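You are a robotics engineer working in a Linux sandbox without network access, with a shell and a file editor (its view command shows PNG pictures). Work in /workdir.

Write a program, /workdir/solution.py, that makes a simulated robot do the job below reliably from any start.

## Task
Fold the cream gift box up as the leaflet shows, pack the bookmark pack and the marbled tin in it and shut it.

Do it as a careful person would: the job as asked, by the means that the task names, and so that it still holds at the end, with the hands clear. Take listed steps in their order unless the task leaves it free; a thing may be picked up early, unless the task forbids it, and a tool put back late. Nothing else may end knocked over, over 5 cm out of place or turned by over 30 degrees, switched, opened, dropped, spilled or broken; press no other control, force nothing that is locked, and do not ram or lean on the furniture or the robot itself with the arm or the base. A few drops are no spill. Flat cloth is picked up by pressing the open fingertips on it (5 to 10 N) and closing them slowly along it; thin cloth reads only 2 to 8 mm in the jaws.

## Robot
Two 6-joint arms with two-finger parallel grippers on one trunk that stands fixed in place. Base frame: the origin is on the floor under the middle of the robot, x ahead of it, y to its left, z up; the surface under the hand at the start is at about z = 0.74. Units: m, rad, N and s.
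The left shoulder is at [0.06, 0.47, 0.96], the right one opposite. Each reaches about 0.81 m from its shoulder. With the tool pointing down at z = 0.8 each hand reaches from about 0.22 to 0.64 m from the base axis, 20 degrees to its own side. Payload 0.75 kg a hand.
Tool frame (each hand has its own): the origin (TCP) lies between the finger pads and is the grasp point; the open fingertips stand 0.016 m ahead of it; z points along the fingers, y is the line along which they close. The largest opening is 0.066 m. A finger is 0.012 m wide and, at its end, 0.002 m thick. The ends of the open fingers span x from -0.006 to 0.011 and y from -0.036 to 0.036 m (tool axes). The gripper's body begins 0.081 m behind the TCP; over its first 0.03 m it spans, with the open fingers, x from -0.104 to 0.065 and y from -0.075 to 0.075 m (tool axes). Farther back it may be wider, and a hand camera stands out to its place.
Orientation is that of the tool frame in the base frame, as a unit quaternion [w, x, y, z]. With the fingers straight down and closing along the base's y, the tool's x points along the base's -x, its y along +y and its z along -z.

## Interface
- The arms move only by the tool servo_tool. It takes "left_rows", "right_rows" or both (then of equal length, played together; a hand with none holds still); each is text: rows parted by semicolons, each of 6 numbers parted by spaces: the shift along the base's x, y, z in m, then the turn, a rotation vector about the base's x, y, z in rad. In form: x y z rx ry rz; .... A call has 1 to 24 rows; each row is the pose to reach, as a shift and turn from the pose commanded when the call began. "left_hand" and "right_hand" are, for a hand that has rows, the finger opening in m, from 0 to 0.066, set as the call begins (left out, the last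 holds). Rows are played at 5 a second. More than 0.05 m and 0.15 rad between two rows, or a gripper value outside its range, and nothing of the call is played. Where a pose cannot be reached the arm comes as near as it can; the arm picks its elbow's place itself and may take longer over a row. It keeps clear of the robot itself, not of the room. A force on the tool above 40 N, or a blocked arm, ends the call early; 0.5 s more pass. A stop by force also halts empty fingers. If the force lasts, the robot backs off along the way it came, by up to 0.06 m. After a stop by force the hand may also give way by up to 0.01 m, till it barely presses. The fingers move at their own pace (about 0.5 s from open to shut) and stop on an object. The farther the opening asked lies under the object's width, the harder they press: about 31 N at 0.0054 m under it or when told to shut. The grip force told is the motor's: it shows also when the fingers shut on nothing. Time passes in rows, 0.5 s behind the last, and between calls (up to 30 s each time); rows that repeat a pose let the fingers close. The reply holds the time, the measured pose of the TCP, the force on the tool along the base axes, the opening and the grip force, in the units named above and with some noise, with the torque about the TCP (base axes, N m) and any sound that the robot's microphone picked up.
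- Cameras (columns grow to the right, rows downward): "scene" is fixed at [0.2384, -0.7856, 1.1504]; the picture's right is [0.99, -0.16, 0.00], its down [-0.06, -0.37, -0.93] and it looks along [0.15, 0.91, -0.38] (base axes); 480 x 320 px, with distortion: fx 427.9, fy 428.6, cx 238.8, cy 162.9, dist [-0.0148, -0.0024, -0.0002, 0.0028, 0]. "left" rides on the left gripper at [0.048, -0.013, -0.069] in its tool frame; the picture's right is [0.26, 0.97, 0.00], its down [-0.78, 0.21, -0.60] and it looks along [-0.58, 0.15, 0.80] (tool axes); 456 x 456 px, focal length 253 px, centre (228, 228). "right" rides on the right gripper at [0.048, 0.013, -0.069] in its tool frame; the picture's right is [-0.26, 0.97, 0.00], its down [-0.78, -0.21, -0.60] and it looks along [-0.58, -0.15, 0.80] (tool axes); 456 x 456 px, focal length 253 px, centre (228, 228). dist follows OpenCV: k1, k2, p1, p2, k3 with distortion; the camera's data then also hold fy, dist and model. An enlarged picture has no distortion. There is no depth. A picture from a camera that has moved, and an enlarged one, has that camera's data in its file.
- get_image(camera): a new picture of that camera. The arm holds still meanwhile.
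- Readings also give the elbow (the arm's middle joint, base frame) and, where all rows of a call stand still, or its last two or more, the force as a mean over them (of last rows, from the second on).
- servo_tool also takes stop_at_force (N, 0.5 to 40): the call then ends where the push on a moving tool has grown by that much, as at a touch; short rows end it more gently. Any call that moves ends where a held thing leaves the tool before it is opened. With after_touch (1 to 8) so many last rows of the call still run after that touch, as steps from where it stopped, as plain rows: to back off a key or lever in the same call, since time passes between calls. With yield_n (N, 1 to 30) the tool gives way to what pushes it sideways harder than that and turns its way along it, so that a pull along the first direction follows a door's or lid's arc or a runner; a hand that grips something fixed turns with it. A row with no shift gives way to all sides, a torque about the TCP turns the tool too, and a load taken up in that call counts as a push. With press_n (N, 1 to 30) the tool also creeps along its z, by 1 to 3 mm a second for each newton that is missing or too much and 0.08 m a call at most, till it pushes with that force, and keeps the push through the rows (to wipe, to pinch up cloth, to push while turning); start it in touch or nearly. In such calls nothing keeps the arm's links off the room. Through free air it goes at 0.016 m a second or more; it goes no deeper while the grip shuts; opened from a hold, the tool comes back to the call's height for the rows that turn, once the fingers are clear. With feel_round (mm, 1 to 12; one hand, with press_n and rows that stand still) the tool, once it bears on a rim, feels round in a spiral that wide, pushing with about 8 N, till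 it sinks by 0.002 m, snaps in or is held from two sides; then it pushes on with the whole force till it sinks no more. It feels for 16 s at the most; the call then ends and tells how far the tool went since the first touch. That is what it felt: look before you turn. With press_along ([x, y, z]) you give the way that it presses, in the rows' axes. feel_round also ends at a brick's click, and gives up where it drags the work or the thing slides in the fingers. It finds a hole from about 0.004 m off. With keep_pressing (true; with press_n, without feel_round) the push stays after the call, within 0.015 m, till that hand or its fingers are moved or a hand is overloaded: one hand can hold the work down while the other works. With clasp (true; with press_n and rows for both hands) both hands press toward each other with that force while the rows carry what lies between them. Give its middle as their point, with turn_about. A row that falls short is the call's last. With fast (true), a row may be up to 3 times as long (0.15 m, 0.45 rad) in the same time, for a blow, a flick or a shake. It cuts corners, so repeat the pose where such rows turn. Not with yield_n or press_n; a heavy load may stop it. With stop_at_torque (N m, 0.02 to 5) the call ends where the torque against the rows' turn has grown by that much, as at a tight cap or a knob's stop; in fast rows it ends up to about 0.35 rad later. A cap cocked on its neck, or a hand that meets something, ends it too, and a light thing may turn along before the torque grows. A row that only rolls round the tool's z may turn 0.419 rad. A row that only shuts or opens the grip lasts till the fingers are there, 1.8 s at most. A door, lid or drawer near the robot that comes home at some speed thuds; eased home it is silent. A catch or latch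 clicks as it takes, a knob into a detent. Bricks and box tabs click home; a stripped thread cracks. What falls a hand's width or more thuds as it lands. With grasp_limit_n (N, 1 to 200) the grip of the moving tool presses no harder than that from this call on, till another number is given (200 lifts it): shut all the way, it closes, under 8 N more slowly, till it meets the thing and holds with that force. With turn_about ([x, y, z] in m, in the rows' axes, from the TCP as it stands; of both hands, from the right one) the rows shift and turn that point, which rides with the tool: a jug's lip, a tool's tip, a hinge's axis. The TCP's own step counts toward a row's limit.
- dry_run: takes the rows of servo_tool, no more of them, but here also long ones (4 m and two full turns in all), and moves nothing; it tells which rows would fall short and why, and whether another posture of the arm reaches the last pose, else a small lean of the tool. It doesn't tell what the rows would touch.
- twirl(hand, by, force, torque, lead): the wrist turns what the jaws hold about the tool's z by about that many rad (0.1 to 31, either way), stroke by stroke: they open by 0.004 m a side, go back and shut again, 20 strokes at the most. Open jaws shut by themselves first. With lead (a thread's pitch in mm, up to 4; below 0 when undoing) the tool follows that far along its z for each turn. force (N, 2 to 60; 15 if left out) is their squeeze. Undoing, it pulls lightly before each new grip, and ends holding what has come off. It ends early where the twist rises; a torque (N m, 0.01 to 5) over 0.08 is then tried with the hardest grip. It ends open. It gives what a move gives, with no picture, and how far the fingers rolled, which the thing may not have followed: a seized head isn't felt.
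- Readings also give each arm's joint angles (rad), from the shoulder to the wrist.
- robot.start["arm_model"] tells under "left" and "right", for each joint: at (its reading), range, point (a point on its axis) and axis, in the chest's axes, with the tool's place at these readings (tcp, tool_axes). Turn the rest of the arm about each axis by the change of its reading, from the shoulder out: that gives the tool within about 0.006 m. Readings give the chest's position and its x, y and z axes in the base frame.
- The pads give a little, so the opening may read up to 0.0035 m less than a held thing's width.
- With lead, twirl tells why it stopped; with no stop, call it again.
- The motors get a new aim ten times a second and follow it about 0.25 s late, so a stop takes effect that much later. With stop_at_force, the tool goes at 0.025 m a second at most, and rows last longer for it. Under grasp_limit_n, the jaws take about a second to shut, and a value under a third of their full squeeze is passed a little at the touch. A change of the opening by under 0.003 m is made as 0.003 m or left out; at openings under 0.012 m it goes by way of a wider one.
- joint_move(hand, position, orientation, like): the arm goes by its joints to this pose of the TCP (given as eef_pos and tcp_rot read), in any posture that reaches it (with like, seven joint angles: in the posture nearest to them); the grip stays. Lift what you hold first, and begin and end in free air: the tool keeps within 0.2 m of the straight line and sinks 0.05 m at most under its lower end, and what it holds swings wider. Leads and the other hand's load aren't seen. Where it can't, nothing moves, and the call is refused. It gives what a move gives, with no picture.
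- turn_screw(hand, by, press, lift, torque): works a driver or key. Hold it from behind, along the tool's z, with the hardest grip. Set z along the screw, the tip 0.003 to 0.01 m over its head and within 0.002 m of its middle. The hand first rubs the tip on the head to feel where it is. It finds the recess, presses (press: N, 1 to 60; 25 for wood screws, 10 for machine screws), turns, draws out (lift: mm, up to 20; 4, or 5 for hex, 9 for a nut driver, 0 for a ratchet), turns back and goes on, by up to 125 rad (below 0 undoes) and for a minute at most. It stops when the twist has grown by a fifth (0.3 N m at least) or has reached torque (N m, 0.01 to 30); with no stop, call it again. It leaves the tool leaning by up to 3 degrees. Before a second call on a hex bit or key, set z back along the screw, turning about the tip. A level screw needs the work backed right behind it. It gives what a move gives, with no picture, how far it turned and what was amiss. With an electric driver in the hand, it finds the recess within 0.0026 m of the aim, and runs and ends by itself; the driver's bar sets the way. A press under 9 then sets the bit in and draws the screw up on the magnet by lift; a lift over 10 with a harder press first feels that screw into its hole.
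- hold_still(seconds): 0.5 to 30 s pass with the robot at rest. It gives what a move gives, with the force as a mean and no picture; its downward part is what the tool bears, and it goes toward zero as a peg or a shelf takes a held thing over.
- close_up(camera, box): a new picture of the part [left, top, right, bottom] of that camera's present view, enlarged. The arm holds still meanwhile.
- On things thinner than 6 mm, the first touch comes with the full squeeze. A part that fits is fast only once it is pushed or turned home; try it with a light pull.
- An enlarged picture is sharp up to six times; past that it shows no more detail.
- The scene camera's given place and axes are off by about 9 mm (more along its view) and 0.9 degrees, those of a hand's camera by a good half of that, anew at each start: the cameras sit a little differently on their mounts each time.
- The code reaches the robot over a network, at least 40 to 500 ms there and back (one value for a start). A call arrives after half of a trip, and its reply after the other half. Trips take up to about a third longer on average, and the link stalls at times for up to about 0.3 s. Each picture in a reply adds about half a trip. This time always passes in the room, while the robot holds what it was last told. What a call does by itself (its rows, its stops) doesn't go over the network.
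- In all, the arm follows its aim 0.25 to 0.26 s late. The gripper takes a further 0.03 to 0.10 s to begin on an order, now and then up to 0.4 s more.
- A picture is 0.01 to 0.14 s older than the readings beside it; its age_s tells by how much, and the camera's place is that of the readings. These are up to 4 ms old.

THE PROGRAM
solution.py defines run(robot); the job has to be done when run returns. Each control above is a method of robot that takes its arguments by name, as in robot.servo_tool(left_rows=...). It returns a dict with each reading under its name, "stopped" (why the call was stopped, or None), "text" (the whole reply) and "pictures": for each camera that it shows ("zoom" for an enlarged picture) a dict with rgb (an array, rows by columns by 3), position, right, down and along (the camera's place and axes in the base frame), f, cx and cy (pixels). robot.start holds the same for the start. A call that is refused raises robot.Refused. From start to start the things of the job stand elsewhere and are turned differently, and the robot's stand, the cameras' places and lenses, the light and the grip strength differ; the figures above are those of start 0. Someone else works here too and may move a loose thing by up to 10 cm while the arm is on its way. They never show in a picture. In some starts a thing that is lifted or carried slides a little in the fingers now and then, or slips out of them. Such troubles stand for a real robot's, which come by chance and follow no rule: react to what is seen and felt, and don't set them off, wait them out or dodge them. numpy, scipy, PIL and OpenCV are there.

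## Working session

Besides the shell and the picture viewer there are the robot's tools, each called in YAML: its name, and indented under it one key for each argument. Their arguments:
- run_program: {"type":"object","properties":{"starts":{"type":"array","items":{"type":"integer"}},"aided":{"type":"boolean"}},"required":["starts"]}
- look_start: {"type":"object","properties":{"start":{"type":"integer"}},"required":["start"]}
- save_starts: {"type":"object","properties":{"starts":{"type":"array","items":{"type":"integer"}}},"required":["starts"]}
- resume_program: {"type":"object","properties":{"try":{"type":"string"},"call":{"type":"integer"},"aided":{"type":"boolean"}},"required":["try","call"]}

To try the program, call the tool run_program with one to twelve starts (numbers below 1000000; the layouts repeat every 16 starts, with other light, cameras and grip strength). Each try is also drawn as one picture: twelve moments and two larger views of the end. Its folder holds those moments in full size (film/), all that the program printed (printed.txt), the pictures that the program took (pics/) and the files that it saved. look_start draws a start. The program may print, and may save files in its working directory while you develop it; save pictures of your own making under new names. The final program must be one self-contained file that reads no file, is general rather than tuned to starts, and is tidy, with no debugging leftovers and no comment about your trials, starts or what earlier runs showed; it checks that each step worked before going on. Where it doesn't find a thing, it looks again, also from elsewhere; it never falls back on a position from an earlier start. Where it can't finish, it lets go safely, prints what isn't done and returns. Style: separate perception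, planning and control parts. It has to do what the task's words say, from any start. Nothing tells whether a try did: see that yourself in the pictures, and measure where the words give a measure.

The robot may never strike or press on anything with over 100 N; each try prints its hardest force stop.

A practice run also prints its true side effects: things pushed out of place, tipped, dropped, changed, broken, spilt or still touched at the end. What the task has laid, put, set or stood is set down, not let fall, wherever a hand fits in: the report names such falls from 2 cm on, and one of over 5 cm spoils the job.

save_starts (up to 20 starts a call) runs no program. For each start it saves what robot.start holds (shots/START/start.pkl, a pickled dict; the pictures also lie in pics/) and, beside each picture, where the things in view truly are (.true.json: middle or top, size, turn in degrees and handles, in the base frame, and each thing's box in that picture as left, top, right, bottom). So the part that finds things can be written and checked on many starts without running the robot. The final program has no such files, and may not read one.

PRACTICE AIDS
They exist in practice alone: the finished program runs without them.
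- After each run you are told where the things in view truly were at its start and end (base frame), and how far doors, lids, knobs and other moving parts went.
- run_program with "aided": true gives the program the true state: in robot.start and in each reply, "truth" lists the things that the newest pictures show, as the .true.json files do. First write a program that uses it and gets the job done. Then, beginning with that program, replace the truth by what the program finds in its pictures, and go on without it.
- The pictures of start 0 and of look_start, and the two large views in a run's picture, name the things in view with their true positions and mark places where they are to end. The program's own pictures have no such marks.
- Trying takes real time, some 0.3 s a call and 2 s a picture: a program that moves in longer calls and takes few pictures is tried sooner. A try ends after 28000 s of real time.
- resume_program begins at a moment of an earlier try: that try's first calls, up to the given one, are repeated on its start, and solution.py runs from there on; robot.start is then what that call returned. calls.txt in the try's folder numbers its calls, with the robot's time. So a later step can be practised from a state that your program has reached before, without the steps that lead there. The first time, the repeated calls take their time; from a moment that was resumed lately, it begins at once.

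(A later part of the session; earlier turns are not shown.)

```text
truly, at the end (base frame, m): cream gift box middle [0.391, -0.034, 0.741], turned 5.0 degrees; cream gift box inside top [0.391, -0.032, 0.743], turned 5.0 degrees; cream gift box wall top middle [0.396, -0.097, 0.789], turned to 86.2 degrees (shut 90.0, open 0.0); cream gift box front wall middle [0.397, -0.1, 0.765], turned to 89.4 degrees (shut 90.0, open 0.0); cream gift box lid flap middle [0.396, -0.089, 0.77], turned to 87.3 degrees (shut 90.0, open 0.0); cream gift box inner wall middle [0.396, -0.093, 0.766], turned to 92.9 degrees (shut 90.0, open 0.0); cream gift box right front ear middle [0.459, -0.092, 0.765], turned to 89.6 degrees (shut 90.0, open 0.0); cream gift box left lid wing middle [0.304, -0.037, 0.772], turned to 89.3 degrees (shut 90.0, open 0.0); cream gift box left side middle [0.3, -0.042, 0.765], turned to 89.1 degrees (shut 90.0, open 0.0); cream gift box lid middle [0.39, -0.027, 0.789], turned to 92.2 degrees (shut 90.0, open 0.0); cream gift box back wall middle [0.385, 0.034, 0.765], turned to 87.3 degrees (shut 90.0, open 0.0); cream gift box left back ear middle [0.321, 0.024, 0.765], turned to 89.4 degrees (shut 90.0, open 0.0); cream gift box right back ear middle [0.451, 0.035, 0.765], turned to 89.4 degrees (shut 90.0, open 0.0); cream gift box right lid wing middle [0.475, -0.022, 0.772], turned to 97.0 degrees (shut 90.0, open 0.0); cream gift box right side middle [0.483, -0.026, 0.765], turned to 89.1 degrees (shut 90.0, open 0.0); leaflet middle [0.729, 0.142, 0.873], turned -82.0 degrees
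truly, parts that move: cream gift box right side turns from 90 (shut) to 0 (open) degrees: 0 at the start, 0 to 142.5 on the way, 89.1 at the end; cream gift box right back ear turns from 90 (shut) to 0 (open) degrees: 0 at the start, -17.9 to 157.6 on the way, 89.4 at the end; cream gift box back wall turns from 90 (shut) to 0 (open) degrees: -0 at the start, -1.6 to 90.6 on the way, 87.3 at the end; cream gift box right lid wing turns from 90 (shut) to 0 (open) degrees: 0 at the start, 0 to 167 on the way, 97 at the end; cream gift box right front ear turns from 90 (shut) to 0 (open) degrees: -0 at the start, -17.8 to 147.8 on the way, 89.6 at the end; cream gift box lid turns from 90 (shut) to 0 (open) degrees: -0 at the start, -0.2 to 92.2 on the way, 92.2 at the end; cream gift box front wall turns from 90 (shut) to 0 (open) degrees: -0 at the start, -0.2 to 91.4 on the way, 89.4 at the end; cream gift box wall top turns from 90 (shut) to 0 (open) degrees: -0 at the start, -0.2 to 98.3 on the way, 86.2 at the end
Trouble: the bookmark pack is not in the hand
The box is folded, packed and shut.

start 132: the program ran to its end; ended at 761 s after 504 calls; force stops 0; side effects: none; picture: runs/085_start132/film.png
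truly, at the start (base frame, m): cream gift box middle [0.434, 0.026, 0.741], turned -26.0 degrees; bookmark pack middle [0.569, -0.234, 0.749], turned 89.0 degrees; cream gift box inside top [0.435, 0.028, 0.743], turned -26.0 degrees; marbled tin middle [0.411, -0.24, 0.75], turned -14.0 degrees; cream gift box left side middle [0.331, 0.077, 0.741], turned to 0.0 degrees (shut 90.0, open 0.0); cream gift box left back ear middle [0.37, 0.157, 0.741], turned to 0.0 degrees (shut 90.0, open 0.0); cream gift box left front ear middle [0.29, -0.006, 0.741], turned to -0.0 degrees (shut 90.0, open 0.0); cream gift box back wall middle [0.474, 0.107, 0.741], turned to -0.0 degrees (shut 90.0, open 0.0); cream gift box front wall middle [0.395, -0.055, 0.741], turned to -0.0 degrees (shut 90.0, open 0.0); cream gift box wall top middle [0.383, -0.079, 0.741], turned to -0.0 degrees (shut 90.0, open 0.0); cream gift box left lid wing middle [0.418, 0.232, 0.741], turned to 0.0 degrees (shut 90.0, open 0.0); cream gift box inner wall middle [0.371, -0.103, 0.741], turned to 0.0 degrees (shut 90.0, open 0.0); cream gift box lid middle [0.511, 0.184, 0.741], turned to -0.0 degrees (shut 90.0, open 0.0); cream gift box right front ear middle [0.497, -0.107, 0.741], turned to -0.0 degrees (shut 90.0, open 0.0); cream gift box right side middle [0.538, -0.024, 0.741], turned to 0.0 degrees (shut 90.0, open 0.0); cream gift box right back ear middle [0.577, 0.056, 0.741], turned to 0.0 degrees (shut 90.0, open 0.0)
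truly, at the end (base frame, m): cream gift box middle [0.378, -0.011, 0.741], turned -5.0 degrees; bookmark pack middle [0.345, -0.007, 0.752], turned 175.0 degrees; cream gift box inside top [0.378, -0.009, 0.743], turned -5.0 degrees; marbled tin middle [0.41, -0.01, 0.753], turned 5.0 degrees; cream gift box wall top middle [0.373, -0.074, 0.789], turned to 82.3 degrees (shut 90.0, open 0.0); cream gift box front wall middle [0.373, -0.078, 0.765], turned to 89.4 degrees (shut 90.0, open 0.0); cream gift box inner wall middle [0.373, -0.071, 0.766], turned to 96.7 degrees (shut 90.0, open 0.0); cream gift box lid flap middle [0.374, -0.066, 0.768], turned to 86.4 degrees (shut 90.0, open 0.0); cream gift box right front ear middle [0.435, -0.079, 0.765], turned to 89.6 degrees (shut 90.0, open 0.0); cream gift box left back ear middle [0.318, 0.057, 0.765], turned to 89.5 degrees (shut 90.0, open 0.0); cream gift box back wall middle [0.383, 0.056, 0.765], turned to 87.3 degrees (shut 90.0, open 0.0); cream gift box lid middle [0.379, -0.004, 0.788], turned to 93.2 degrees (shut 90.0, open 0.0); cream gift box right back ear middle [0.448, 0.047, 0.765], turned to 89.5 degrees (shut 90.0, open 0.0); cream gift box left lid wing middle [0.291, 0.0, 0.77], turned to 89.0 degrees (shut 90.0, open 0.0); cream gift box left side middle [0.287, -0.004, 0.765], turned to 89.3 degrees (shut 90.0, open 0.0); cream gift box right lid wing middle [0.464, -0.013, 0.77], turned to 94.6 degrees (shut 90.0, open 0.0)
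truly, parts that move: cream gift box left side turns from 90 (shut) to 0 (open) degrees: 0 at the start, 0 to 144.3 on the way, 89.3 at the end; cream gift box left back ear turns from 90 (shut) to 0 (open) degrees: 0 at the start, -22.6 to 161 on the way, 89.5 at the end; cream gift box left front ear turns from 90 (shut) to 0 (open) degrees: -0 at the start, -22.6 to 153.7 on the way, 89.6 at the end; cream gift box back wall turns from 90 (shut) to 0 (open) degrees: -0 at the start, -6.8 to 90.5 on the way, 87.3 at the end; cream gift box front wall turns from 90 (shut) to 0 (open) degrees: -0 at the start, -0.2 to 90.8 on the way, 89.4 at the end; cream gift box wall top turns from 90 (shut) to 0 (open) degrees: -0 at the start, -0.1 to 98.3 on the way, 82.3 at the end; cream gift box left lid wing turns from 90 (shut) to 0 (open) degrees: 0 at the start, 0 to 160.9 on the way, 89 at the end; cream gift box inner wall turns from 90 (shut) to 0 (open) degrees: 0 at the start, -1.3 to 109.8 on the way, 96.7 at the end
The box is folded, packed and shut.

start 133: the program ran to its end; ended at 850 s after 541 calls; force stops 0; side effects: none; picture: runs/085_start133/film.png
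truly, at the start (base frame, m): cream gift box middle [0.522, 0.221, 0.741], turned -16.0 degrees; bookmark pack middle [0.48, -0.01, 0.749], turned -91.0 degrees; cream gift box inside top [0.523, 0.223, 0.743], turned -16.0 degrees; marbled tin middle [0.35, 0.049, 0.75], turned -18.0 degrees; cream gift box left back ear middle [0.436, 0.339, 0.741], turned to 0.0 degrees (shut 90.0, open 0.0); cream gift box left side middle [0.411, 0.252, 0.741], turned to 0.0 degrees (shut 90.0, open 0.0); cream gift box left lid wing middle [0.469, 0.421, 0.741], turned to 0.0 degrees (shut 90.0, open 0.0); cream gift box back wall middle [0.547, 0.308, 0.741], turned to -0.0 degrees (shut 90.0, open 0.0); cream gift box lid middle [0.569, 0.39, 0.741], turned to -0.0 degrees (shut 90.0, open 0.0); cream gift box left front ear middle [0.387, 0.163, 0.741], turned to -0.0 degrees (shut 90.0, open 0.0); cream gift box inner wall middle [0.484, 0.083, 0.741], turned to -0.0 degrees (shut 90.0, open 0.0); cream gift box front wall middle [0.498, 0.134, 0.741], turned to -0.0 degrees (shut 90.0, open 0.0); cream gift box lid flap middle [0.591, 0.468, 0.741], turned to 0.0 degrees (shut 90.0, open 0.0); cream gift box wall top middle [0.491, 0.109, 0.741], turned to -0.0 degrees (shut 90.0, open 0.0); cream gift box right back ear middle [0.657, 0.277, 0.741], turned to 0.0 degrees (shut 90.0, open 0.0); cream gift box right lid wing middle [0.671, 0.365, 0.741], turned to 0.0 degrees (shut 90.0, open 0.0)
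truly, at the end (base frame, m): cream gift box middle [0.386, -0.025, 0.741], turned -4.0 degrees; bookmark pack middle [0.355, -0.022, 0.752], turned -8.0 degrees; cream gift box inside top [0.386, -0.023, 0.743], turned -4.0 degrees; cream gift box wall top middle [0.382, -0.088, 0.789], turned to 83.7 degrees (shut 90.0, open 0.0); cream gift box front wall middle [0.381, -0.091, 0.765], turned to 89.4 degrees (shut 90.0, open 0.0); cream gift box left front ear middle [0.319, -0.083, 0.765], turned to 89.6 degrees (shut 90.0, open 0.0); cream gift box inner wall middle [0.382, -0.084, 0.766], turned to 95.4 degrees (shut 90.0, open 0.0); cream gift box lid flap middle [0.382, -0.08, 0.765], turned to 85.3 degrees (shut 90.0, open 0.0); cream gift box right front ear middle [0.444, -0.093, 0.765], turned to 89.6 degrees (shut 90.0, open 0.0); cream gift box left back ear middle [0.326, 0.043, 0.765], turned to 89.4 degrees (shut 90.0, open 0.0); cream gift box back wall middle [0.391, 0.043, 0.765], turned to 87.4 degrees (shut 90.0, open 0.0); cream gift box lid middle [0.387, -0.018, 0.786], turned to 94.4 degrees (shut 90.0, open 0.0); cream gift box left side middle [0.295, -0.018, 0.765], turned to 89.6 degrees (shut 90.0, open 0.0); cream gift box left lid wing middle [0.3, -0.014, 0.769], turned to 89.6 degrees (shut 90.0, open 0.0); cream gift box right back ear middle [0.456, 0.034, 0.765], turned to 89.4 degrees (shut 90.0, open 0.0); cream gift box right lid wing middle [0.472, -0.026, 0.769], turned to 93.9 degrees (shut 90.0, open 0.0)
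truly, parts that move: cream gift box left back ear turns from 90 (shut) to 0 (open) degrees: 0 at the start, -28.8 to 161.8 on the way, 89.4 at the end; cream gift box left side turns from 90 (shut) to 0 (open) degrees: 0 at the start, 0 to 147 on the way, 89.6 at the end; cream gift box left lid wing turns from 90 (shut) to 0 (open) degrees: 0 at the start, 0 to 160 on the way, 89.6 at the end; cream gift box back wall turns from 90 (shut) to 0 (open) degrees: -0 at the start, -7.7 to 90.5 on the way, 87.4 at the end; cream gift box lid turns from 90 (shut) to 0 (open) degrees: -0 at the start, -0.2 to 94.4 on the way, 94.4 at the end; cream gift box left front ear turns from 90 (shut) to 0 (open) degrees: -0 at the start, -28.8 to 153.1 on the way, 89.6 at the end; cream gift box inner wall turns from 90 (shut) to 0 (open) degrees: -0 at the start, -1.2 to 107.7 on the way, 95.4 at the end; cream gift box front wall turns from 90 (shut) to 0 (open) degrees: -0 at the start, -0.2 to 90.8 on the way, 89.4 at the end
The box is folded, packed and shut.

start 134: the program ran to its end; ended at 862 s after 567 calls; force stops 1, the hardest at 40 N; side effects: none; picture: runs/085_start134/film.png
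truly, at the start (base frame, m): cream gift box middle [0.478, 0.05, 0.741], turned -28.0 degrees; bookmark pack middle [0.584, -0.241, 0.749], turned 134.0 degrees; cream gift box inside top [0.479, 0.051, 0.743], turned -28.0 degrees; marbled tin middle [0.423, -0.223, 0.75], turned -40.0 degrees; cream gift box left side middle [0.376, 0.104, 0.741], turned to 0.0 degrees (shut 90.0, open 0.0); cream gift box left front ear middle [0.333, 0.022, 0.742], turned to 0.0 degrees (shut 90.0, open 0.0); cream gift box left back ear middle [0.419, 0.183, 0.741], turned to 0.0 degrees (shut 90.0, open 0.0); cream gift box front wall middle [0.435, -0.03, 0.742], turned to 0.0 degrees (shut 90.0, open 0.0); cream gift box wall top middle [0.423, -0.053, 0.742], turned to -0.0 degrees (shut 90.0, open 0.0); cream gift box inner wall middle [0.41, -0.077, 0.742], turned to -0.0 degrees (shut 90.0, open 0.0); cream gift box back wall middle [0.52, 0.13, 0.741], turned to 0.0 degrees (shut 90.0, open 0.0); cream gift box left lid wing middle [0.469, 0.256, 0.741], turned to 0.0 degrees (shut 90.0, open 0.0); cream gift box right side middle [0.58, -0.004, 0.741], turned to -0.0 degrees (shut 90.0, open 0.0); cream gift box right front ear middle [0.536, -0.086, 0.741], turned to -0.0 degrees (shut 90.0, open 0.0); cream gift box lid middle [0.56, 0.205, 0.741], turned to 0.0 degrees (shut 90.0, open 0.0); cream gift box right back ear middle [0.622, 0.075, 0.741], turned to 0.0 degrees (shut 90.0, open 0.0)
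truly, at the end (base frame, m): cream gift box middle [0.386, -0.03, 0.741], turned -3.0 degrees; bookmark pack middle [0.354, -0.029, 0.752], turned 177.0 degrees; cream gift box inside top [0.387, -0.028, 0.743], turned -3.0 degrees; marbled tin middle [0.421, -0.029, 0.753], turned -42.0 degrees; cream gift box wall top middle [0.383, -0.093, 0.789], turned to 88.3 degrees (shut 90.0, open 0.0); cream gift box front wall middle [0.383, -0.097, 0.765], turned to 89.4 degrees (shut 90.0, open 0.0); cream gift box inner wall middle [0.383, -0.09, 0.766], turned to 90.9 degrees (shut 90.0, open 0.0); cream gift box lid flap middle [0.384, -0.085, 0.77], turned to 87.0 degrees (shut 90.0, open 0.0); cream gift box right front ear middle [0.446, -0.097, 0.765], turned to 89.6 degrees (shut 90.0, open 0.0); cream gift box left back ear middle [0.325, 0.037, 0.765], turned to 89.4 degrees (shut 90.0, open 0.0); cream gift box lid middle [0.387, -0.023, 0.789], turned to 92.6 degrees (shut 90.0, open 0.0); cream gift box back wall middle [0.39, 0.038, 0.765], turned to 87.3 degrees (shut 90.0, open 0.0); cream gift box left lid wing middle [0.3, -0.021, 0.771], turned to 89.0 degrees (shut 90.0, open 0.0); cream gift box left side middle [0.295, -0.025, 0.765], turned to 89.2 degrees (shut 90.0, open 0.0); cream gift box right back ear middle [0.455, 0.03, 0.765], turned to 89.4 degrees (shut 90.0, open 0.0); cream gift box right lid wing middle [0.472, -0.03, 0.771], turned to 96.7 degrees (shut 90.0, open 0.0)
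truly, parts that move: cream gift box left side turns from 90 (shut) to 0 (open) degrees: 0 at the start, 0 to 140.6 on the way, 89.2 at the end; cream gift box left front ear turns from 90 (shut) to 0 (open) degrees: 0 at the start, -12.8 to 153.2 on the way, 89.6 at the end; cream gift box left back ear turns from 90 (shut) to 0 (open) degrees: 0 at the start, -12.8 to 162.7 on the way, 89.4 at the end; cream gift box front wall turns from 90 (shut) to 0 (open) degrees: 0 at the start, -2.3 to 90.9 on the way, 89.4 at the end; cream gift box wall top turns from 90 (shut) to 0 (open) degrees: -0 at the start, -0.2 to 98.3 on the way, 88.3 at the end; cream gift box inner wall turns from 90 (shut) to 0 (open) degrees: -0 at the start, -1.2 to 109 on the way, 90.9 at the end; cream gift box back wall turns from 90 (shut) to 0 (open) degrees: 0 at the start, -7.8 to 90.5 on the way, 87.3 at the end; cream gift box left lid wing turns from 90 (shut) to 0 (open) degrees: 0 at the start, 0 to 165.5 on the way, 89 at the end
Trouble: stopped in row 5 (left hand): the force on the tool passed its limit at 40 N (the readings are from after the stop); the commanded pose is now the measured one
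The box is folded, packed and shut.

start 135: the program ran to its end; ended at 1038 s after 669 calls; force stops 2, the hardest at 40 N; side effects: none; picture: runs/085_start135/film.png
truly, at the start (base frame, m): cream gift box middle [0.532, 0.281, 0.741], turned -23.0 degrees; bookmark pack middle [0.537, -0.024, 0.749], turned -117.0 degrees; cream gift box inside top [0.533, 0.283, 0.743], turned -23.0 degrees; marbled tin middle [0.352, 0.087, 0.75], turned -172.0 degrees; cream gift box left side middle [0.426, 0.327, 0.741], turned to 0.0 degrees (shut 90.0, open 0.0); cream gift box left back ear middle [0.462, 0.409, 0.741], turned to 0.0 degrees (shut 90.0, open 0.0); cream gift box left front ear middle [0.39, 0.242, 0.741], turned to -0.0 degrees (shut 90.0, open 0.0); cream gift box left lid wing middle [0.507, 0.486, 0.741], turned to 0.0 degrees (shut 90.0, open 0.0); cream gift box back wall middle [0.568, 0.364, 0.741], turned to -0.0 degrees (shut 90.0, open 0.0); cream gift box front wall middle [0.496, 0.198, 0.741], turned to -0.0 degrees (shut 90.0, open 0.0); cream gift box wall top middle [0.486, 0.174, 0.741], turned to -0.0 degrees (shut 90.0, open 0.0); cream gift box inner wall middle [0.475, 0.149, 0.741], turned to -0.0 degrees (shut 90.0, open 0.0); cream gift box lid middle [0.601, 0.442, 0.741], turned to -0.0 degrees (shut 90.0, open 0.0); cream gift box lid flap middle [0.633, 0.516, 0.741], turned to 0.0 degrees (shut 90.0, open 0.0); cream gift box right side middle [0.638, 0.236, 0.741], turned to 0.0 degrees (shut 90.0, open 0.0)
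truly, at the end (base frame, m): cream gift box middle [0.4, -0.034, 0.741], turned 2.0 degrees; bookmark pack middle [0.365, -0.035, 0.752], turned 3.0 degrees; cream gift box inside top [0.4, -0.032, 0.743], turned 2.0 degrees; cream gift box wall top middle [0.402, -0.097, 0.789], turned to 87.3 degrees (shut 90.0, open 0.0); cream gift box left front ear middle [0.34, -0.1, 0.765], turned to 89.6 degrees (shut 90.0, open 0.0); cream gift box front wall middle [0.403, -0.1, 0.765], turned to 89.4 degrees (shut 90.0, open 0.0); cream gift box inner wall middle [0.402, -0.093, 0.766], turned to 91.8 degrees (shut 90.0, open 0.0); cream gift box lid flap middle [0.402, -0.089, 0.767], turned to 86.0 degrees (shut 90.0, open 0.0); cream gift box right front ear middle [0.465, -0.094, 0.765], turned to 89.6 degrees (shut 90.0, open 0.0); cream gift box left side middle [0.308, -0.037, 0.765], turned to 89.3 degrees (shut 90.0, open 0.0); cream gift box left lid wing middle [0.312, -0.033, 0.77], turned to 88.6 degrees (shut 90.0, open 0.0); cream gift box back wall middle [0.397, 0.034, 0.765], turned to 87.4 degrees (shut 90.0, open 0.0); cream gift box left back ear middle [0.332, 0.027, 0.765], turned to 89.5 degrees (shut 90.0, open 0.0); cream gift box lid middle [0.4, -0.027, 0.787], turned to 93.6 degrees (shut 90.0, open 0.0); cream gift box right back ear middle [0.462, 0.032, 0.765], turned to 89.5 degrees (shut 90.0, open 0.0); cream gift box right lid wing middle [0.484, -0.026, 0.77], turned to 97.5 degrees (shut 90.0, open 0.0)
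truly, parts that move: cream gift box left side turns from 90 (shut) to 0 (open) degrees: 0 at the start, 0 to 144.5 on the way, 89.3 at the end; cream gift box left back ear turns from 90 (shut) to 0 (open) degrees: 0 at the start, -23.2 to 161.6 on the way, 89.5 at the end; cream gift box left front ear turns from 90 (shut) to 0 (open) degrees: -0 at the start, -23.3 to 152.8 on the way, 89.6 at the end; cream gift box left lid wing turns from 90 (shut) to 0 (open) degrees: 0 at the start, 0 to 162.7 on the way, 88.6 at the end; cream gift box back wall turns from 90 (shut) to 0 (open) degrees: -0 at the start, -4.4 to 90.6 on the way, 87.4 at the end; cream gift box front wall turns from 90 (shut) to 0 (open) degrees: -0 at the start, -0.2 to 91.8 on the way, 89.4 at the end; cream gift box wall top turns from 90 (shut) to 0 (open) degrees: -0 at the start, -0.1 to 97.5 on the way, 87.3 at the end; cream gift box inner wall turns from 90 (shut) to 0 (open) degrees: -0 at the start, -0.9 to 109.2 on the way, 91.8 at the end
Trouble: stopped in row 3 (left hand): the force on the tool passed its limit at 40 N (the readings are from after the stop); the commanded pose is now the measured one
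Trouble: stopped in row 5 (left hand): the force on the tool passed its limit at 40 N (the readings are from after the stop); the commanded pose is now the measured one
The box is folded, packed and shut.

start 136: the program ran to its end; ended at 842 s after 504 calls; force stops 0; side effects: none; picture: runs/085_start136/film.png
truly, at the start (base frame, m): cream gift box middle [0.39, -0.01, 0.741], turned -25.0 degrees; bookmark pack middle [0.311, -0.255, 0.749], turned 165.0 degrees; cream gift box inside top [0.391, -0.008, 0.743], turned -25.0 degrees; marbled tin middle [0.498, -0.228, 0.75], turned -101.0 degrees; cream gift box left side middle [0.286, 0.039, 0.741], turned to 0.0 degrees (shut 90.0, open 0.0); cream gift box left back ear middle [0.324, 0.12, 0.741], turned to 0.0 degrees (shut 90.0, open 0.0); cream gift box back wall middle [0.428, 0.072, 0.741], turned to -0.0 degrees (shut 90.0, open 0.0); cream gift box left front ear middle [0.247, -0.045, 0.741], turned to -0.0 degrees (shut 90.0, open 0.0); cream gift box front wall middle [0.352, -0.092, 0.741], turned to -0.0 degrees (shut 90.0, open 0.0); cream gift box left lid wing middle [0.371, 0.196, 0.741], turned to 0.0 degrees (shut 90.0, open 0.0); cream gift box lid middle [0.464, 0.149, 0.741], turned to -0.0 degrees (shut 90.0, open 0.0); cream gift box wall top middle [0.34, -0.116, 0.741], turned to -0.0 degrees (shut 90.0, open 0.0); cream gift box right side middle [0.494, -0.058, 0.741], turned to 0.0 degrees (shut 90.0, open 0.0); cream gift box right back ear middle [0.532, 0.023, 0.741], turned to 0.0 degrees (shut 90.0, open 0.0); cream gift box inner wall middle [0.329, -0.14, 0.741], turned to 0.0 degrees (shut 90.0, open 0.0); cream gift box right lid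 wing middle [0.56, 0.107, 0.741], turned to 0.0 degrees (shut 90.0, open 0.0)
truly, at the end (base frame, m): cream gift box middle [0.378, -0.013, 0.741], turned -2.0 degrees; bookmark pack middle [0.346, -0.011, 0.752], turned 177.0 degrees; cream gift box inside top [0.378, -0.011, 0.743], turned -2.0 degrees; marbled tin middle [0.411, -0.011, 0.753], turned -69.0 degrees; cream gift box wall top middle [0.376, -0.077, 0.789], turned to 85.9 degrees (shut 90.0, open 0.0); cream gift box front wall middle [0.376, -0.08, 0.765], turned to 89.4 degrees (shut 90.0, open 0.0); cream gift box inner wall middle [0.376, -0.073, 0.766], turned to 93.2 degrees (shut 90.0, open 0.0); cream gift box left back ear middle [0.316, 0.053, 0.765], turned to 89.6 degrees (shut 90.0, open 0.0); cream gift box back wall middle [0.381, 0.054, 0.765], turned to 87.5 degrees (shut 90.0, open 0.0); cream gift box lid flap middle [0.376, -0.068, 0.764], turned to 84.5 degrees (shut 90.0, open 0.0); cream gift box right front ear middle [0.438, -0.079, 0.765], turned to 89.6 degrees (shut 90.0, open 0.0); cream gift box right back ear middle [0.446, 0.048, 0.765], turned to 89.6 degrees (shut 90.0, open 0.0); cream gift box lid middle [0.379, -0.006, 0.786], turned to 95.1 degrees (shut 90.0, open 0.0); cream gift box left side middle [0.287, -0.01, 0.765], turned to 89.6 degrees (shut 90.0, open 0.0); cream gift box left lid wing middle [0.291, -0.005, 0.768], turned to 88.1 degrees (shut 90.0, open 0.0); cream gift box right side middle [0.47, -0.017, 0.765], turned to 89.6 degrees (shut 90.0, open 0.0)
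truly, parts that move: cream gift box left side turns from 90 (shut) to 0 (open) degrees: 0 at the start, 0 to 151.2 on the way, 89.6 at the end; cream gift box left back ear turns from 90 (shut) to 0 (open) degrees: 0 at the start, -42.7 to 162.6 on the way, 89.6 at the end; cream gift box back wall turns from 90 (shut) to 0 (open) degrees: -0 at the start, -8.5 to 90.6 on the way, 87.5 at the end; cream gift box left front ear turns from 90 (shut) to 0 (open) degrees: -0 at the start, -42.7 to 153.4 on the way, 89.6 at the end; cream gift box front wall turns from 90 (shut) to 0 (open) degrees: -0 at the start, -4 to 90.8 on the way, 89.4 at the end; cream gift box left lid wing turns from 90 (shut) to 0 (open) degrees: 0 at the start, 0 to 160.4 on the way, 88.1 at the end; cream gift box lid turns from 90 (shut) to 0 (open) degrees: -0 at the start, -0.2 to 95.1 on the way, 95.1 at the end; cream gift box wall top turns from 90 (shut) to 0 (open) degrees: -0 at the start, -0.2 to 98.3 on the way, 85.9 at the end
The box is folded, packed and shut.

start 137: the program ran to its end; ended at 981 s after 527 calls; force stops 0; side effects: none; picture: runs/085_start137/film.png
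truly, at the start (base frame, m): cream gift box middle [0.414, 0.031, 0.741], turned -13.0 degrees; bookmark pack middle [0.54, -0.27, 0.749], turned -121.0 degrees; cream gift box inside top [0.415, 0.032, 0.743], turned -13.0 degrees; marbled tin middle [0.329, -0.308, 0.75], turned -54.0 degrees; cream gift box left side middle [0.302, 0.056, 0.741], turned to 0.0 degrees (shut 90.0, open 0.0); cream gift box left front ear middle [0.282, -0.034, 0.741], turned to -0.0 degrees (shut 90.0, open 0.0); cream gift box left back ear middle [0.323, 0.144, 0.741], turned to 0.0 degrees (shut 90.0, open 0.0); cream gift box front wall middle [0.394, -0.057, 0.741], turned to -0.0 degrees (shut 90.0, open 0.0); cream gift box back wall middle [0.435, 0.118, 0.741], turned to -0.0 degrees (shut 90.0, open 0.0); cream gift box inner wall middle [0.382, -0.109, 0.741], turned to 0.0 degrees (shut 90.0, open 0.0); cream gift box wall top middle [0.388, -0.084, 0.741], turned to -0.0 degrees (shut 90.0, open 0.0); cream gift box left lid wing middle [0.353, 0.228, 0.741], turned to 0.0 degrees (shut 90.0, open 0.0); cream gift box right front ear middle [0.506, -0.085, 0.741], turned to -0.0 degrees (shut 90.0, open 0.0); cream gift box lid middle [0.454, 0.201, 0.741], turned to -0.0 degrees (shut 90.0, open 0.0); cream gift box right side middle [0.527, 0.005, 0.741], turned to 0.0 degrees (shut 90.0, open 0.0); cream gift box right back ear middle [0.547, 0.092, 0.741], turned to 0.0 degrees (shut 90.0, open 0.0)
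truly, at the end (base frame, m): cream gift box middle [0.371, -0.013, 0.741], turned -2.0 degrees; bookmark pack middle [0.337, -0.009, 0.752], turned -2.0 degrees; cream gift box inside top [0.371, -0.011, 0.743], turned -2.0 degrees; cream gift box wall top middle [0.368, -0.076, 0.789], turned to 82.5 degrees (shut 90.0, open 0.0); cream gift box front wall middle [0.368, -0.08, 0.765], turned to 89.4 degrees (shut 90.0, open 0.0); cream gift box inner wall middle [0.368, -0.072, 0.766], turned to 96.6 degrees (shut 90.0, open 0.0); cream gift box lid flap middle [0.368, -0.068, 0.764], turned to 84.8 degrees (shut 90.0, open 0.0); cream gift box left back ear middle [0.308, 0.053, 0.765], turned to 89.8 degrees (shut 90.0, open 0.0); cream gift box back wall middle [0.373, 0.055, 0.765], turned to 87.5 degrees (shut 90.0, open 0.0); cream gift box right back ear middle [0.438, 0.048, 0.765], turned to 89.8 degrees (shut 90.0, open 0.0); cream gift box lid middle [0.371, -0.006, 0.786], turned to 94.9 degrees (shut 90.0, open 0.0); cream gift box left side middle [0.279, -0.009, 0.765], turned to 89.6 degrees (shut 90.0, open 0.0); cream gift box left lid wing middle [0.283, -0.004, 0.768], turned to 88.6 degrees (shut 90.0, open 0.0); cream gift box right side middle [0.462, -0.016, 0.765], turned to 89.6 degrees (shut 90.0, open 0.0); cream gift box right lid wing middle [0.456, -0.011, 0.768], turned to 93.9 degrees (shut 90.0, open 0.0)
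truly, parts that move: cream gift box left side turns from 90 (shut) to 0 (open) degrees: 0 at the start, 0 to 147.8 on the way, 89.6 at the end; cream gift box left front ear turns from 90 (shut) to 0 (open) degrees: -0 at the start, -32.7 to 151 on the way, 89.6 at the end; cream gift box left back ear turns from 90 (shut) to 0 (open) degrees: 0 at the start, -32.7 to 160.1 on the way, 89.8 at the end; cream gift box front wall turns from 90 (shut) to 0 (open) degrees: -0 at the start, -3.3 to 91.1 on the way, 89.4 at the end; cream gift box back wall turns from 90 (shut) to 0 (open) degrees: -0 at the start, -9.8 to 90.5 on the way, 87.5 at the end; cream gift box inner wall turns from 90 (shut) to 0 (open) degrees: 0 at the start, -1.1 to 108.6 on the way, 96.6 at the end; cream gift box wall top turns from 90 (shut) to 0 (open) degrees: -0 at the start, -0.1 to 96.5 on the way, 82.5 at the end; cream gift box left lid wing turns from 90 (shut) to 0 (open) degrees: 0 at the start, 0 to 162 on the way, 88.6 at the end
The box is folded, packed and shut.

start 138: the program ran to its end; ended at 984 s after 637 calls; force stops 0; side effects: none; picture: runs/085_start138/film.png
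truly, at the start (base frame, m): cream gift box middle [0.504, 0.131, 0.741], turned 164.0 degrees; bookmark pack middle [0.597, -0.312, 0.749], turned -127.0 degrees; cream gift box inside top [0.504, 0.129, 0.743], turned 164.0 degrees; marbled tin middle [0.619, -0.211, 0.75], turned 50.0 degrees; cream gift box lid flap middle [0.433, -0.115, 0.741], turned to 0.0 degrees (shut 90.0, open 0.0); cream gift box right back ear middle [0.369, 0.077, 0.741], turned to 0.0 degrees (shut 90.0, open 0.0); cream gift box right side middle [0.394, 0.163, 0.741], turned to 0.0 degrees (shut 90.0, open 0.0); cream gift box right lid wing middle [0.354, -0.011, 0.741], turned to 0.0 degrees (shut 90.0, open 0.0); cream gift box right front ear middle [0.42, 0.252, 0.741], turned to -0.0 degrees (shut 90.0, open 0.0); cream gift box lid middle [0.456, -0.037, 0.741], turned to -0.0 degrees (shut 90.0, open 0.0); cream gift box back wall middle [0.479, 0.044, 0.741], turned to -0.0 degrees (shut 90.0, open 0.0); cream gift box left lid wing middle [0.555, -0.069, 0.741], turned to 0.0 degrees (shut 90.0, open 0.0); cream gift box front wall middle [0.53, 0.218, 0.741], turned to -0.0 degrees (shut 90.0, open 0.0); cream gift box wall top middle [0.537, 0.243, 0.741], turned to -0.0 degrees (shut 90.0, open 0.0); cream gift box inner wall middle [0.544, 0.269, 0.741], turned to 0.0 degrees (shut 90.0, open 0.0); cream gift box left back ear middle [0.59, 0.013, 0.741], turned to 0.0 degrees (shut 90.0, open 0.0)
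truly, at the end (base frame, m): cream gift box middle [0.432, -0.007, 0.741], turned -2.0 degrees; bookmark pack middle [0.4, -0.005, 0.752], turned -2.0 degrees; cream gift box inside top [0.432, -0.005, 0.743], turned -2.0 degrees; marbled tin middle [0.465, -0.006, 0.753], turned 72.0 degrees; cream gift box wall top middle [0.43, -0.071, 0.789], turned to 82.9 degrees (shut 90.0, open 0.0); cream gift box left back ear middle [0.369, 0.058, 0.765], turned to 89.6 degrees (shut 90.0, open 0.0); cream gift box front wall middle [0.43, -0.074, 0.765], turned to 89.4 degrees (shut 90.0, open 0.0); cream gift box inner wall middle [0.43, -0.067, 0.766], turned to 96.2 degrees (shut 90.0, open 0.0); cream gift box lid flap middle [0.431, -0.062, 0.766], turned to 85.6 degrees (shut 90.0, open 0.0); cream gift box back wall middle [0.434, 0.06, 0.765], turned to 87.4 degrees (shut 90.0, open 0.0); cream gift box left lid wing middle [0.345, 0.0, 0.769], turned to 89.0 degrees (shut 90.0, open 0.0); cream gift box right back ear middle [0.499, 0.054, 0.765], turned to 89.6 degrees (shut 90.0, open 0.0); cream gift box left side middle [0.341, -0.004, 0.765], turned to 89.4 degrees (shut 90.0, open 0.0); cream gift box lid middle [0.432, 0.0, 0.787], turned to 94.0 degrees (shut 90.0, open 0.0); cream gift box right lid wing middle [0.518, -0.005, 0.769], turned to 94.3 degrees (shut 90.0, open 0.0); cream gift box right side middle [0.524, -0.01, 0.765], turned to 89.4 degrees (shut 90.0, open 0.0)
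truly, parts that move: cream gift box lid flap turns from 90 (shut) to 0 (open) degrees: 0 at the start, 0 to 107.8 on the way, 85.6 at the end; cream gift box right back ear turns from 90 (shut) to 0 (open) degrees: 0 at the start, -20.6 to 159.2 on the way, 89.6 at the end; cream gift box right side turns from 90 (shut) to 0 (open) degrees: 0 at the start, 0 to 143.8 on the way, 89.4 at the end; cream gift box right lid wing turns from 90 (shut) to 0 (open) degrees: 0 at the start, 0 to 163.2 on the way, 94.3 at the end; cream gift box right front ear turns from 90 (shut) to 0 (open) degrees: -0 at the start, -20.5 to 148.3 on the way, 89.6 at the end; cream gift box lid turns from 90 (shut) to 0 (open) degrees: -0 at the start, -0.2 to 94 on the way, 94 at the end; cream gift box back wall turns from 90 (shut) to 0 (open) degrees: -0 at the start, -11.7 to 90.5 on the way, 87.4 at the end; cream gift box left lid wing turns from 90 (shut) to 0 (open) degrees: 0 at the start, 0 to 160.6 on the way, 89 at the end
Trouble: stopped in row 3 (right hand): the held thing left the tool; the commanded pose is now the measured one
The box is folded, packed and shut.

start 139: the program ran to its end; ended at 1065 s after 546 calls; force stops 0; side effects: none; picture: runs/085_start139/film.png
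truly, at the start (base frame, m): cream gift box middle [0.447, 0.014, 0.741], turned -18.0 degrees; bookmark pack middle [0.624, -0.247, 0.749], turned -49.0 degrees; cream gift box inside top [0.448, 0.015, 0.743], turned -18.0 degrees; marbled tin middle [0.427, -0.264, 0.75], turned 122.0 degrees; cream gift box left side middle [0.338, 0.049, 0.741], turned to 0.0 degrees (shut 90.0, open 0.0); cream gift box left front ear middle [0.309, -0.038, 0.741], turned to -0.0 degrees (shut 90.0, open 0.0); cream gift box left back ear middle [0.366, 0.135, 0.741], turned to 0.0 degrees (shut 90.0, open 0.0); cream gift box front wall middle [0.419, -0.072, 0.741], turned to -0.0 degrees (shut 90.0, open 0.0); cream gift box back wall middle [0.475, 0.1, 0.741], turned to -0.0 degrees (shut 90.0, open 0.0); cream gift box wall top middle [0.411, -0.098, 0.741], turned to -0.0 degrees (shut 90.0, open 0.0); cream gift box inner wall middle [0.403, -0.123, 0.741], turned to 0.0 degrees (shut 90.0, open 0.0); cream gift box left lid wing middle [0.403, 0.215, 0.741], turned to 0.0 degrees (shut 90.0, open 0.0); cream gift box lid middle [0.501, 0.18, 0.741], turned to -0.0 degrees (shut 90.0, open 0.0); cream gift box right side middle [0.557, -0.022, 0.741], turned to 0.0 degrees (shut 90.0, open 0.0); cream gift box right front ear middle [0.528, -0.11, 0.741], turned to -0.0 degrees (shut 90.0, open 0.0); cream gift box right back ear middle [0.584, 0.063, 0.741], turned to 0.0 degrees (shut 90.0, open 0.0)
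truly, at the end (base frame, m): cream gift box middle [0.376, -0.022, 0.741], turned -1.0 degrees; bookmark pack middle [0.339, -0.022, 0.752], turned -1.0 degrees; cream gift box inside top [0.376, -0.02, 0.743], turned -1.0 degrees; cream gift box wall top middle [0.375, -0.085, 0.789], turned to 87.6 degrees (shut 90.0, open 0.0); cream gift box front wall middle [0.375, -0.089, 0.765], turned to 89.4 degrees (shut 90.0, open 0.0); cream gift box inner wall middle [0.375, -0.082, 0.766], turned to 91.5 degrees (shut 90.0, open 0.0); cream gift box lid flap middle [0.375, -0.077, 0.767], turned to 86.1 degrees (shut 90.0, open 0.0); cream gift box left back ear middle [0.312, 0.043, 0.765], turned to 89.4 degrees (shut 90.0, open 0.0); cream gift box back wall middle [0.377, 0.046, 0.765], turned to 87.4 degrees (shut 90.0, open 0.0); cream gift box lid middle [0.376, -0.015, 0.787], turned to 93.5 degrees (shut 90.0, open 0.0); cream gift box right back ear middle [0.443, 0.04, 0.765], turned to 89.5 degrees (shut 90.0, open 0.0); cream gift box left side middle [0.284, -0.02, 0.765], turned to 89.3 degrees (shut 90.0, open 0.0); cream gift box left lid wing middle [0.289, -0.016, 0.77], turned to 89.7 degrees (shut 90.0, open 0.0); cream gift box right lid wing middle [0.46, -0.019, 0.77], turned to 98.6 degrees (shut 90.0, open 0.0); cream gift box right side middle [0.468, -0.024, 0.765], turned to 89.3 degrees (shut 90.0, open 0.0)
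truly, parts that move: cream gift box left side turns from 90 (shut) to 0 (open) degrees: 0 at the start, 0 to 146.7 on the way, 89.3 at the end; cream gift box left front ear turns from 90 (shut) to 0 (open) degrees: -0 at the start, -27.9 to 153.3 on the way, 89.6 at the end; cream gift box left back ear turns from 90 (shut) to 0 (open) degrees: 0 at the start, -27.9 to 162.3 on the way, 89.4 at the end; cream gift box front wall turns from 90 (shut) to 0 (open) degrees: -0 at the start, -0.2 to 90.9 on the way, 89.4 at the end; cream gift box back wall turns from 90 (shut) to 0 (open) degrees: -0 at the start, -1.9 to 90.6 on the way, 87.4 at the end; cream gift box wall top turns from 90 (shut) to 0 (open) degrees: -0 at the start, -0.3 to 97.9 on the way, 87.6 at the end; cream gift box inner wall turns from 90 (shut) to 0 (open) degrees: 0 at the start, -1 to 108.9 on the way, 91.5 at the end; cream gift box left lid wing turns from 90 (shut) to 0 (open) degrees: 0 at the start, 0 to 164 on the way, 89.7 at the end
The box is folded, packed and shut.

start 140: the program ran to its end; ended at 774 s after 500 calls; force stops 0; side effects: none; picture: runs/085_start140/film.png
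truly, at the start (base frame, m): cream gift box middle [0.387, 0.029, 0.741], turned 2.0 degrees; bookmark pack middle [0.295, -0.261, 0.749], turned -161.0 degrees; cream gift box inside top [0.387, 0.031, 0.743], turned 2.0 degrees; marbled tin middle [0.39, -0.251, 0.75], turned 44.0 degrees; cream gift box back wall middle [0.384, 0.119, 0.741], turned to -0.0 degrees (shut 90.0, open 0.0); cream gift box left back ear middle [0.269, 0.115, 0.741], turned to 0.0 degrees (shut 90.0, open 0.0); cream gift box left side middle [0.272, 0.026, 0.741], turned to 0.0 degrees (shut 90.0, open 0.0); cream gift box lid middle [0.382, 0.204, 0.741], turned to -0.0 degrees (shut 90.0, open 0.0); cream gift box left lid wing middle [0.277, 0.204, 0.741], turned to 0.0 degrees (shut 90.0, open 0.0); cream gift box front wall middle [0.389, -0.061, 0.741], turned to -0.0 degrees (shut 90.0, open 0.0); cream gift box right back ear middle [0.499, 0.122, 0.741], turned to 0.0 degrees (shut 90.0, open 0.0); cream gift box right side middle [0.502, 0.032, 0.741], turned to 0.0 degrees (shut 90.0, open 0.0); cream gift box left front ear middle [0.274, -0.067, 0.741], turned to -0.0 degrees (shut 90.0, open 0.0); cream gift box inner wall middle [0.391, -0.115, 0.741], turned to 0.0 degrees (shut 90.0, open 0.0); cream gift box wall top middle [0.39, -0.088, 0.741], turned to -0.0 degrees (shut 90.0, open 0.0); cream gift box right lid wing middle [0.486, 0.21, 0.741], turned to 0.0 degrees (shut 90.0, open 0.0)
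truly, at the end (base frame, m): cream gift box middle [0.385, -0.015, 0.741], turned -2.0 degrees; bookmark pack middle [0.353, -0.011, 0.752], turned 178.0 degrees; cream gift box inside top [0.385, -0.013, 0.743], turned -2.0 degrees; cream gift box wall top middle [0.382, -0.078, 0.789], turned to 85.6 degrees (shut 90.0, open 0.0); cream gift box front wall middle [0.382, -0.082, 0.765], turned to 89.4 degrees (shut 90.0, open 0.0); cream gift box inner wall middle [0.383, -0.074, 0.766], turned to 93.5 degrees (shut 90.0, open 0.0); cream gift box lid flap middle [0.383, -0.07, 0.77], turned to 87.2 degrees (shut 90.0, open 0.0); cream gift box left back ear middle [0.322, 0.051, 0.765], turned to 89.4 degrees (shut 90.0, open 0.0); cream gift box back wall middle [0.387, 0.053, 0.765], turned to 87.3 degrees (shut 90.0, open 0.0); cream gift box right front ear middle [0.445, -0.08, 0.765], turned to 89.6 degrees (shut 90.0, open 0.0); cream gift box right back ear middle [0.453, 0.046, 0.765], turned to 89.4 degrees (shut 90.0, open 0.0); cream gift box lid middle [0.385, -0.008, 0.789], turned to 92.3 degrees (shut 90.0, open 0.0); cream gift box left lid wing middle [0.298, -0.007, 0.771], turned to 89.8 degrees (shut 90.0, open 0.0); cream gift box left side middle [0.293, -0.011, 0.765], turned to 89.1 degrees (shut 90.0, open 0.0); cream gift box right lid wing middle [0.471, -0.014, 0.771], turned to 93.7 degrees (shut 90.0, open 0.0); cream gift box right side middle [0.477, -0.018, 0.765], turned to 89.1 degrees (shut 90.0, open 0.0)
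truly, parts that move: cream gift box back wall turns from 90 (shut) to 0 (open) degrees: -0 at the start, -7.9 to 90.5 on the way, 87.3 at the end; cream gift box left back ear turns from 90 (shut) to 0 (open) degrees: 0 at the start, -21.2 to 160.8 on the way, 89.4 at the end; cream gift box left side turns from 90 (shut) to 0 (open) degrees: 0 at the start, 0 to 143.8 on the way, 89.1 at the end; cream gift box lid turns from 90 (shut) to 0 (open) degrees: -0 at the start, -0.2 to 92.3 on the way, 92.3 at the end; cream gift box left lid wing turns from 90 (shut) to 0 (open) degrees: 0 at the start, 0 to 161 on the way, 89.8 at the end; cream gift box front wall turns from 90 (shut) to 0 (open) degrees: -0 at the start, -0.2 to 90.6 on the way, 89.4 at the end; cream gift box right back ear turns from 90 (shut) to 0 (open) degrees: 0 at the start, -27.9 to 157.3 on the way, 89.4 at the end; cream gift box right side turns from 90 (shut) to 0 (open) degrees: 0 at the start, 0 to 146.6 on the way, 89.1 at the end
The box is folded, packed and shut.
```

```bash
cd /workdir; sed -n 120,185p runs/085_start129/calls.txt | awk '{printf "%s:%s%s ", $1,$2,($4=="get_image"?"*":"")}' | fold -w 200; echo; awk '$4=="get_image"{printf "%s ",$1}' runs/085_start129/calls.txt; echo; python3 tools/pv.py 085_start129 31-38; sed -n 150,244p src/e_control.py | grep -v '^\s*$' | tail -62
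```

```text
120:200.2 121:201.7 122:203.1 123:204.3 124:205.6 125:206.7 126:208.0 127:208.2* 128:209.8 129:211.9 130:213.4 131:215.3 132:220.8 133:221.7 134:222.6 135:223.5 136:225.4 137:226.9 138:229.0 139:230.3
 140:232.3 141:233.6 142:233.8* 143:236.4 144:237.7 145:237.9* 146:245.7 147:247.0 148:247.2* 149:253.8 150:255.7 151:257.0 152:258.9 153:260.2 154:260.4* 155:262.9 156:264.2 157:264.4* 158:272.1 159:
273.4 160:273.6* 161:280.0 162:281.3 163:281.5* 164:289.7 165:291.1 166:291.2* 167:298.4 168:299.6 169:301.5 170:302.8 171:303.0* 172:305.6 173:306.9 174:307.1* 175:314.8 176:316.0 177:316.2* 178:322.
7 179:324.0 180:324.2* 181:332.3 182:333.6 183:333.8* 184:340.8 185:342.1 
1 6 9 12 15 18 21 24 29 32 35 38 41 44 47 52 60 67 70 73 78 81 84 87 96 105 114 127 142 145 148 154 157 160 163 166 171 174 177 180 183 188 191 194 197 200 205 208 211 214 217 222 225 228 231 234 239 242 245 248 251 
                     for arm in arms}
            reply = self.call('servo_tool', **texts, **settings)
            cut = reply['stopped'] or ' '.join(re.findall(r'\w+ hand out of reach.*', reply['text']))
            row = first + min(int(re.search(r'row (\d+)|$', cut).group(1) or len(chunk)), len(chunk)) - 1
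            for arm in arms:
                arm.command = rows[row][arm.hand]
                arm.goal, arm.due, arm.run, arm.signs = states[owners[row]][arm.hand]
            if reply['stopped']:
                return self._resume(steps[owners[row]:], reply['stopped'], carrying)
            if cut:
                for arm in arms:
                    if arm.hand + ' hand out of reach' in cut:
                        arm.fall_short(commands[owners[row] + 1][arm.hand])
                return steps[owners[row] + 1:]
        return []
    def _resume(self, steps, stop, carrying):
        """The steps to go on with after a stop, at which the robot drops both arms' commands."""
        pressing_hands = {hand: arm.goal for hand, arm in self.arms.items() if arm.goal.force.any()}
        for arm in self.arms.values():
            arm.anchor()
        if carrying or 'left the tool' not in stop:
            raise Trouble(stop)
        return [{**pressing_hands, **goals} for goals in steps]
    @staticmethod
    def _row(origin, command):
        numbers = np.r_[(command.tcp - origin.tcp) / 1000, rotvec(command.turn @ origin.turn.T)]
        return ' '.join('%.5f' % number for number in numbers)
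    def travel(self, hand, goal, floor, opening, signs=None):
        """Brings a free hand to its aim, keeping above `floor` on the way. It arrives slowly:
        from above, or with the joints turning as `signs` says."""
        arm, end = self.arms[hand], goal.raised(22)
        if signs is not None:
            end = aim_of_tool(*tool_pose(hand, joints_for(hand, goal.tcp, goal.turn) - .035 * signs))
        start, over = (pose.raised(max(0, floor - pose.tip[2])) for pose in (arm.goal, end))
        path = [start] + swing(hand, start, over, .3)
        if end.tip[2] < floor:
            path += [over, end]
        self.move({hand: path}, {hand: opening}, step=75, turn_step=25, squeeze=FULL_SQUEEZE, fast=True)
        before = arm.joints
        self.move({hand: [goal]}, step=8, turn_step=1.5)
        if np.allclose(arm.goal.tip, goal.tip):
            arm.learn(before)
    def rise(self, hand, height):
        """Takes the load off a hand and lifts it straight up, to `height` above the table."""
        goal = self.arms[hand].goal
        self.move({hand: [goal.raised(6), goal.raised(max(12, TABLE + height - goal.tip[2]))]})
    def back_out(self, hand, floor):
        """Loosens a hand's grip, wherever it is, and draws it back along its fingers."""
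        arm = self.arms[hand]
        goal = arm.goal.raised(4 + 7 * abs(arm.goal.turn[2, 1]))
        if goal.tip[2] < floor:
            self.move({hand: [goal]})
            self.move({hand: [goal, goal, goal.shifted(-45 * goal.turn[:, 2])]}, {hand: arm.opening + 14}, step=15,
                      squeeze=FULL_SQUEEZE)
            self.rise(hand, floor - TABLE)
    def unflip(self, hand):
        """Brings a raised arm whose wrist has turned over back to its posture at the start."""
        arm, start = self.arms[hand], self.robot.start
        if arm.is_flipped:
            self.call('joint_move', hand=hand, position=start[hand + '_eef_pos'], orientation=start[hand + '_tcp_rot'],
                      like=start[hand + '_joint angles'])
            arm.anchor()
```

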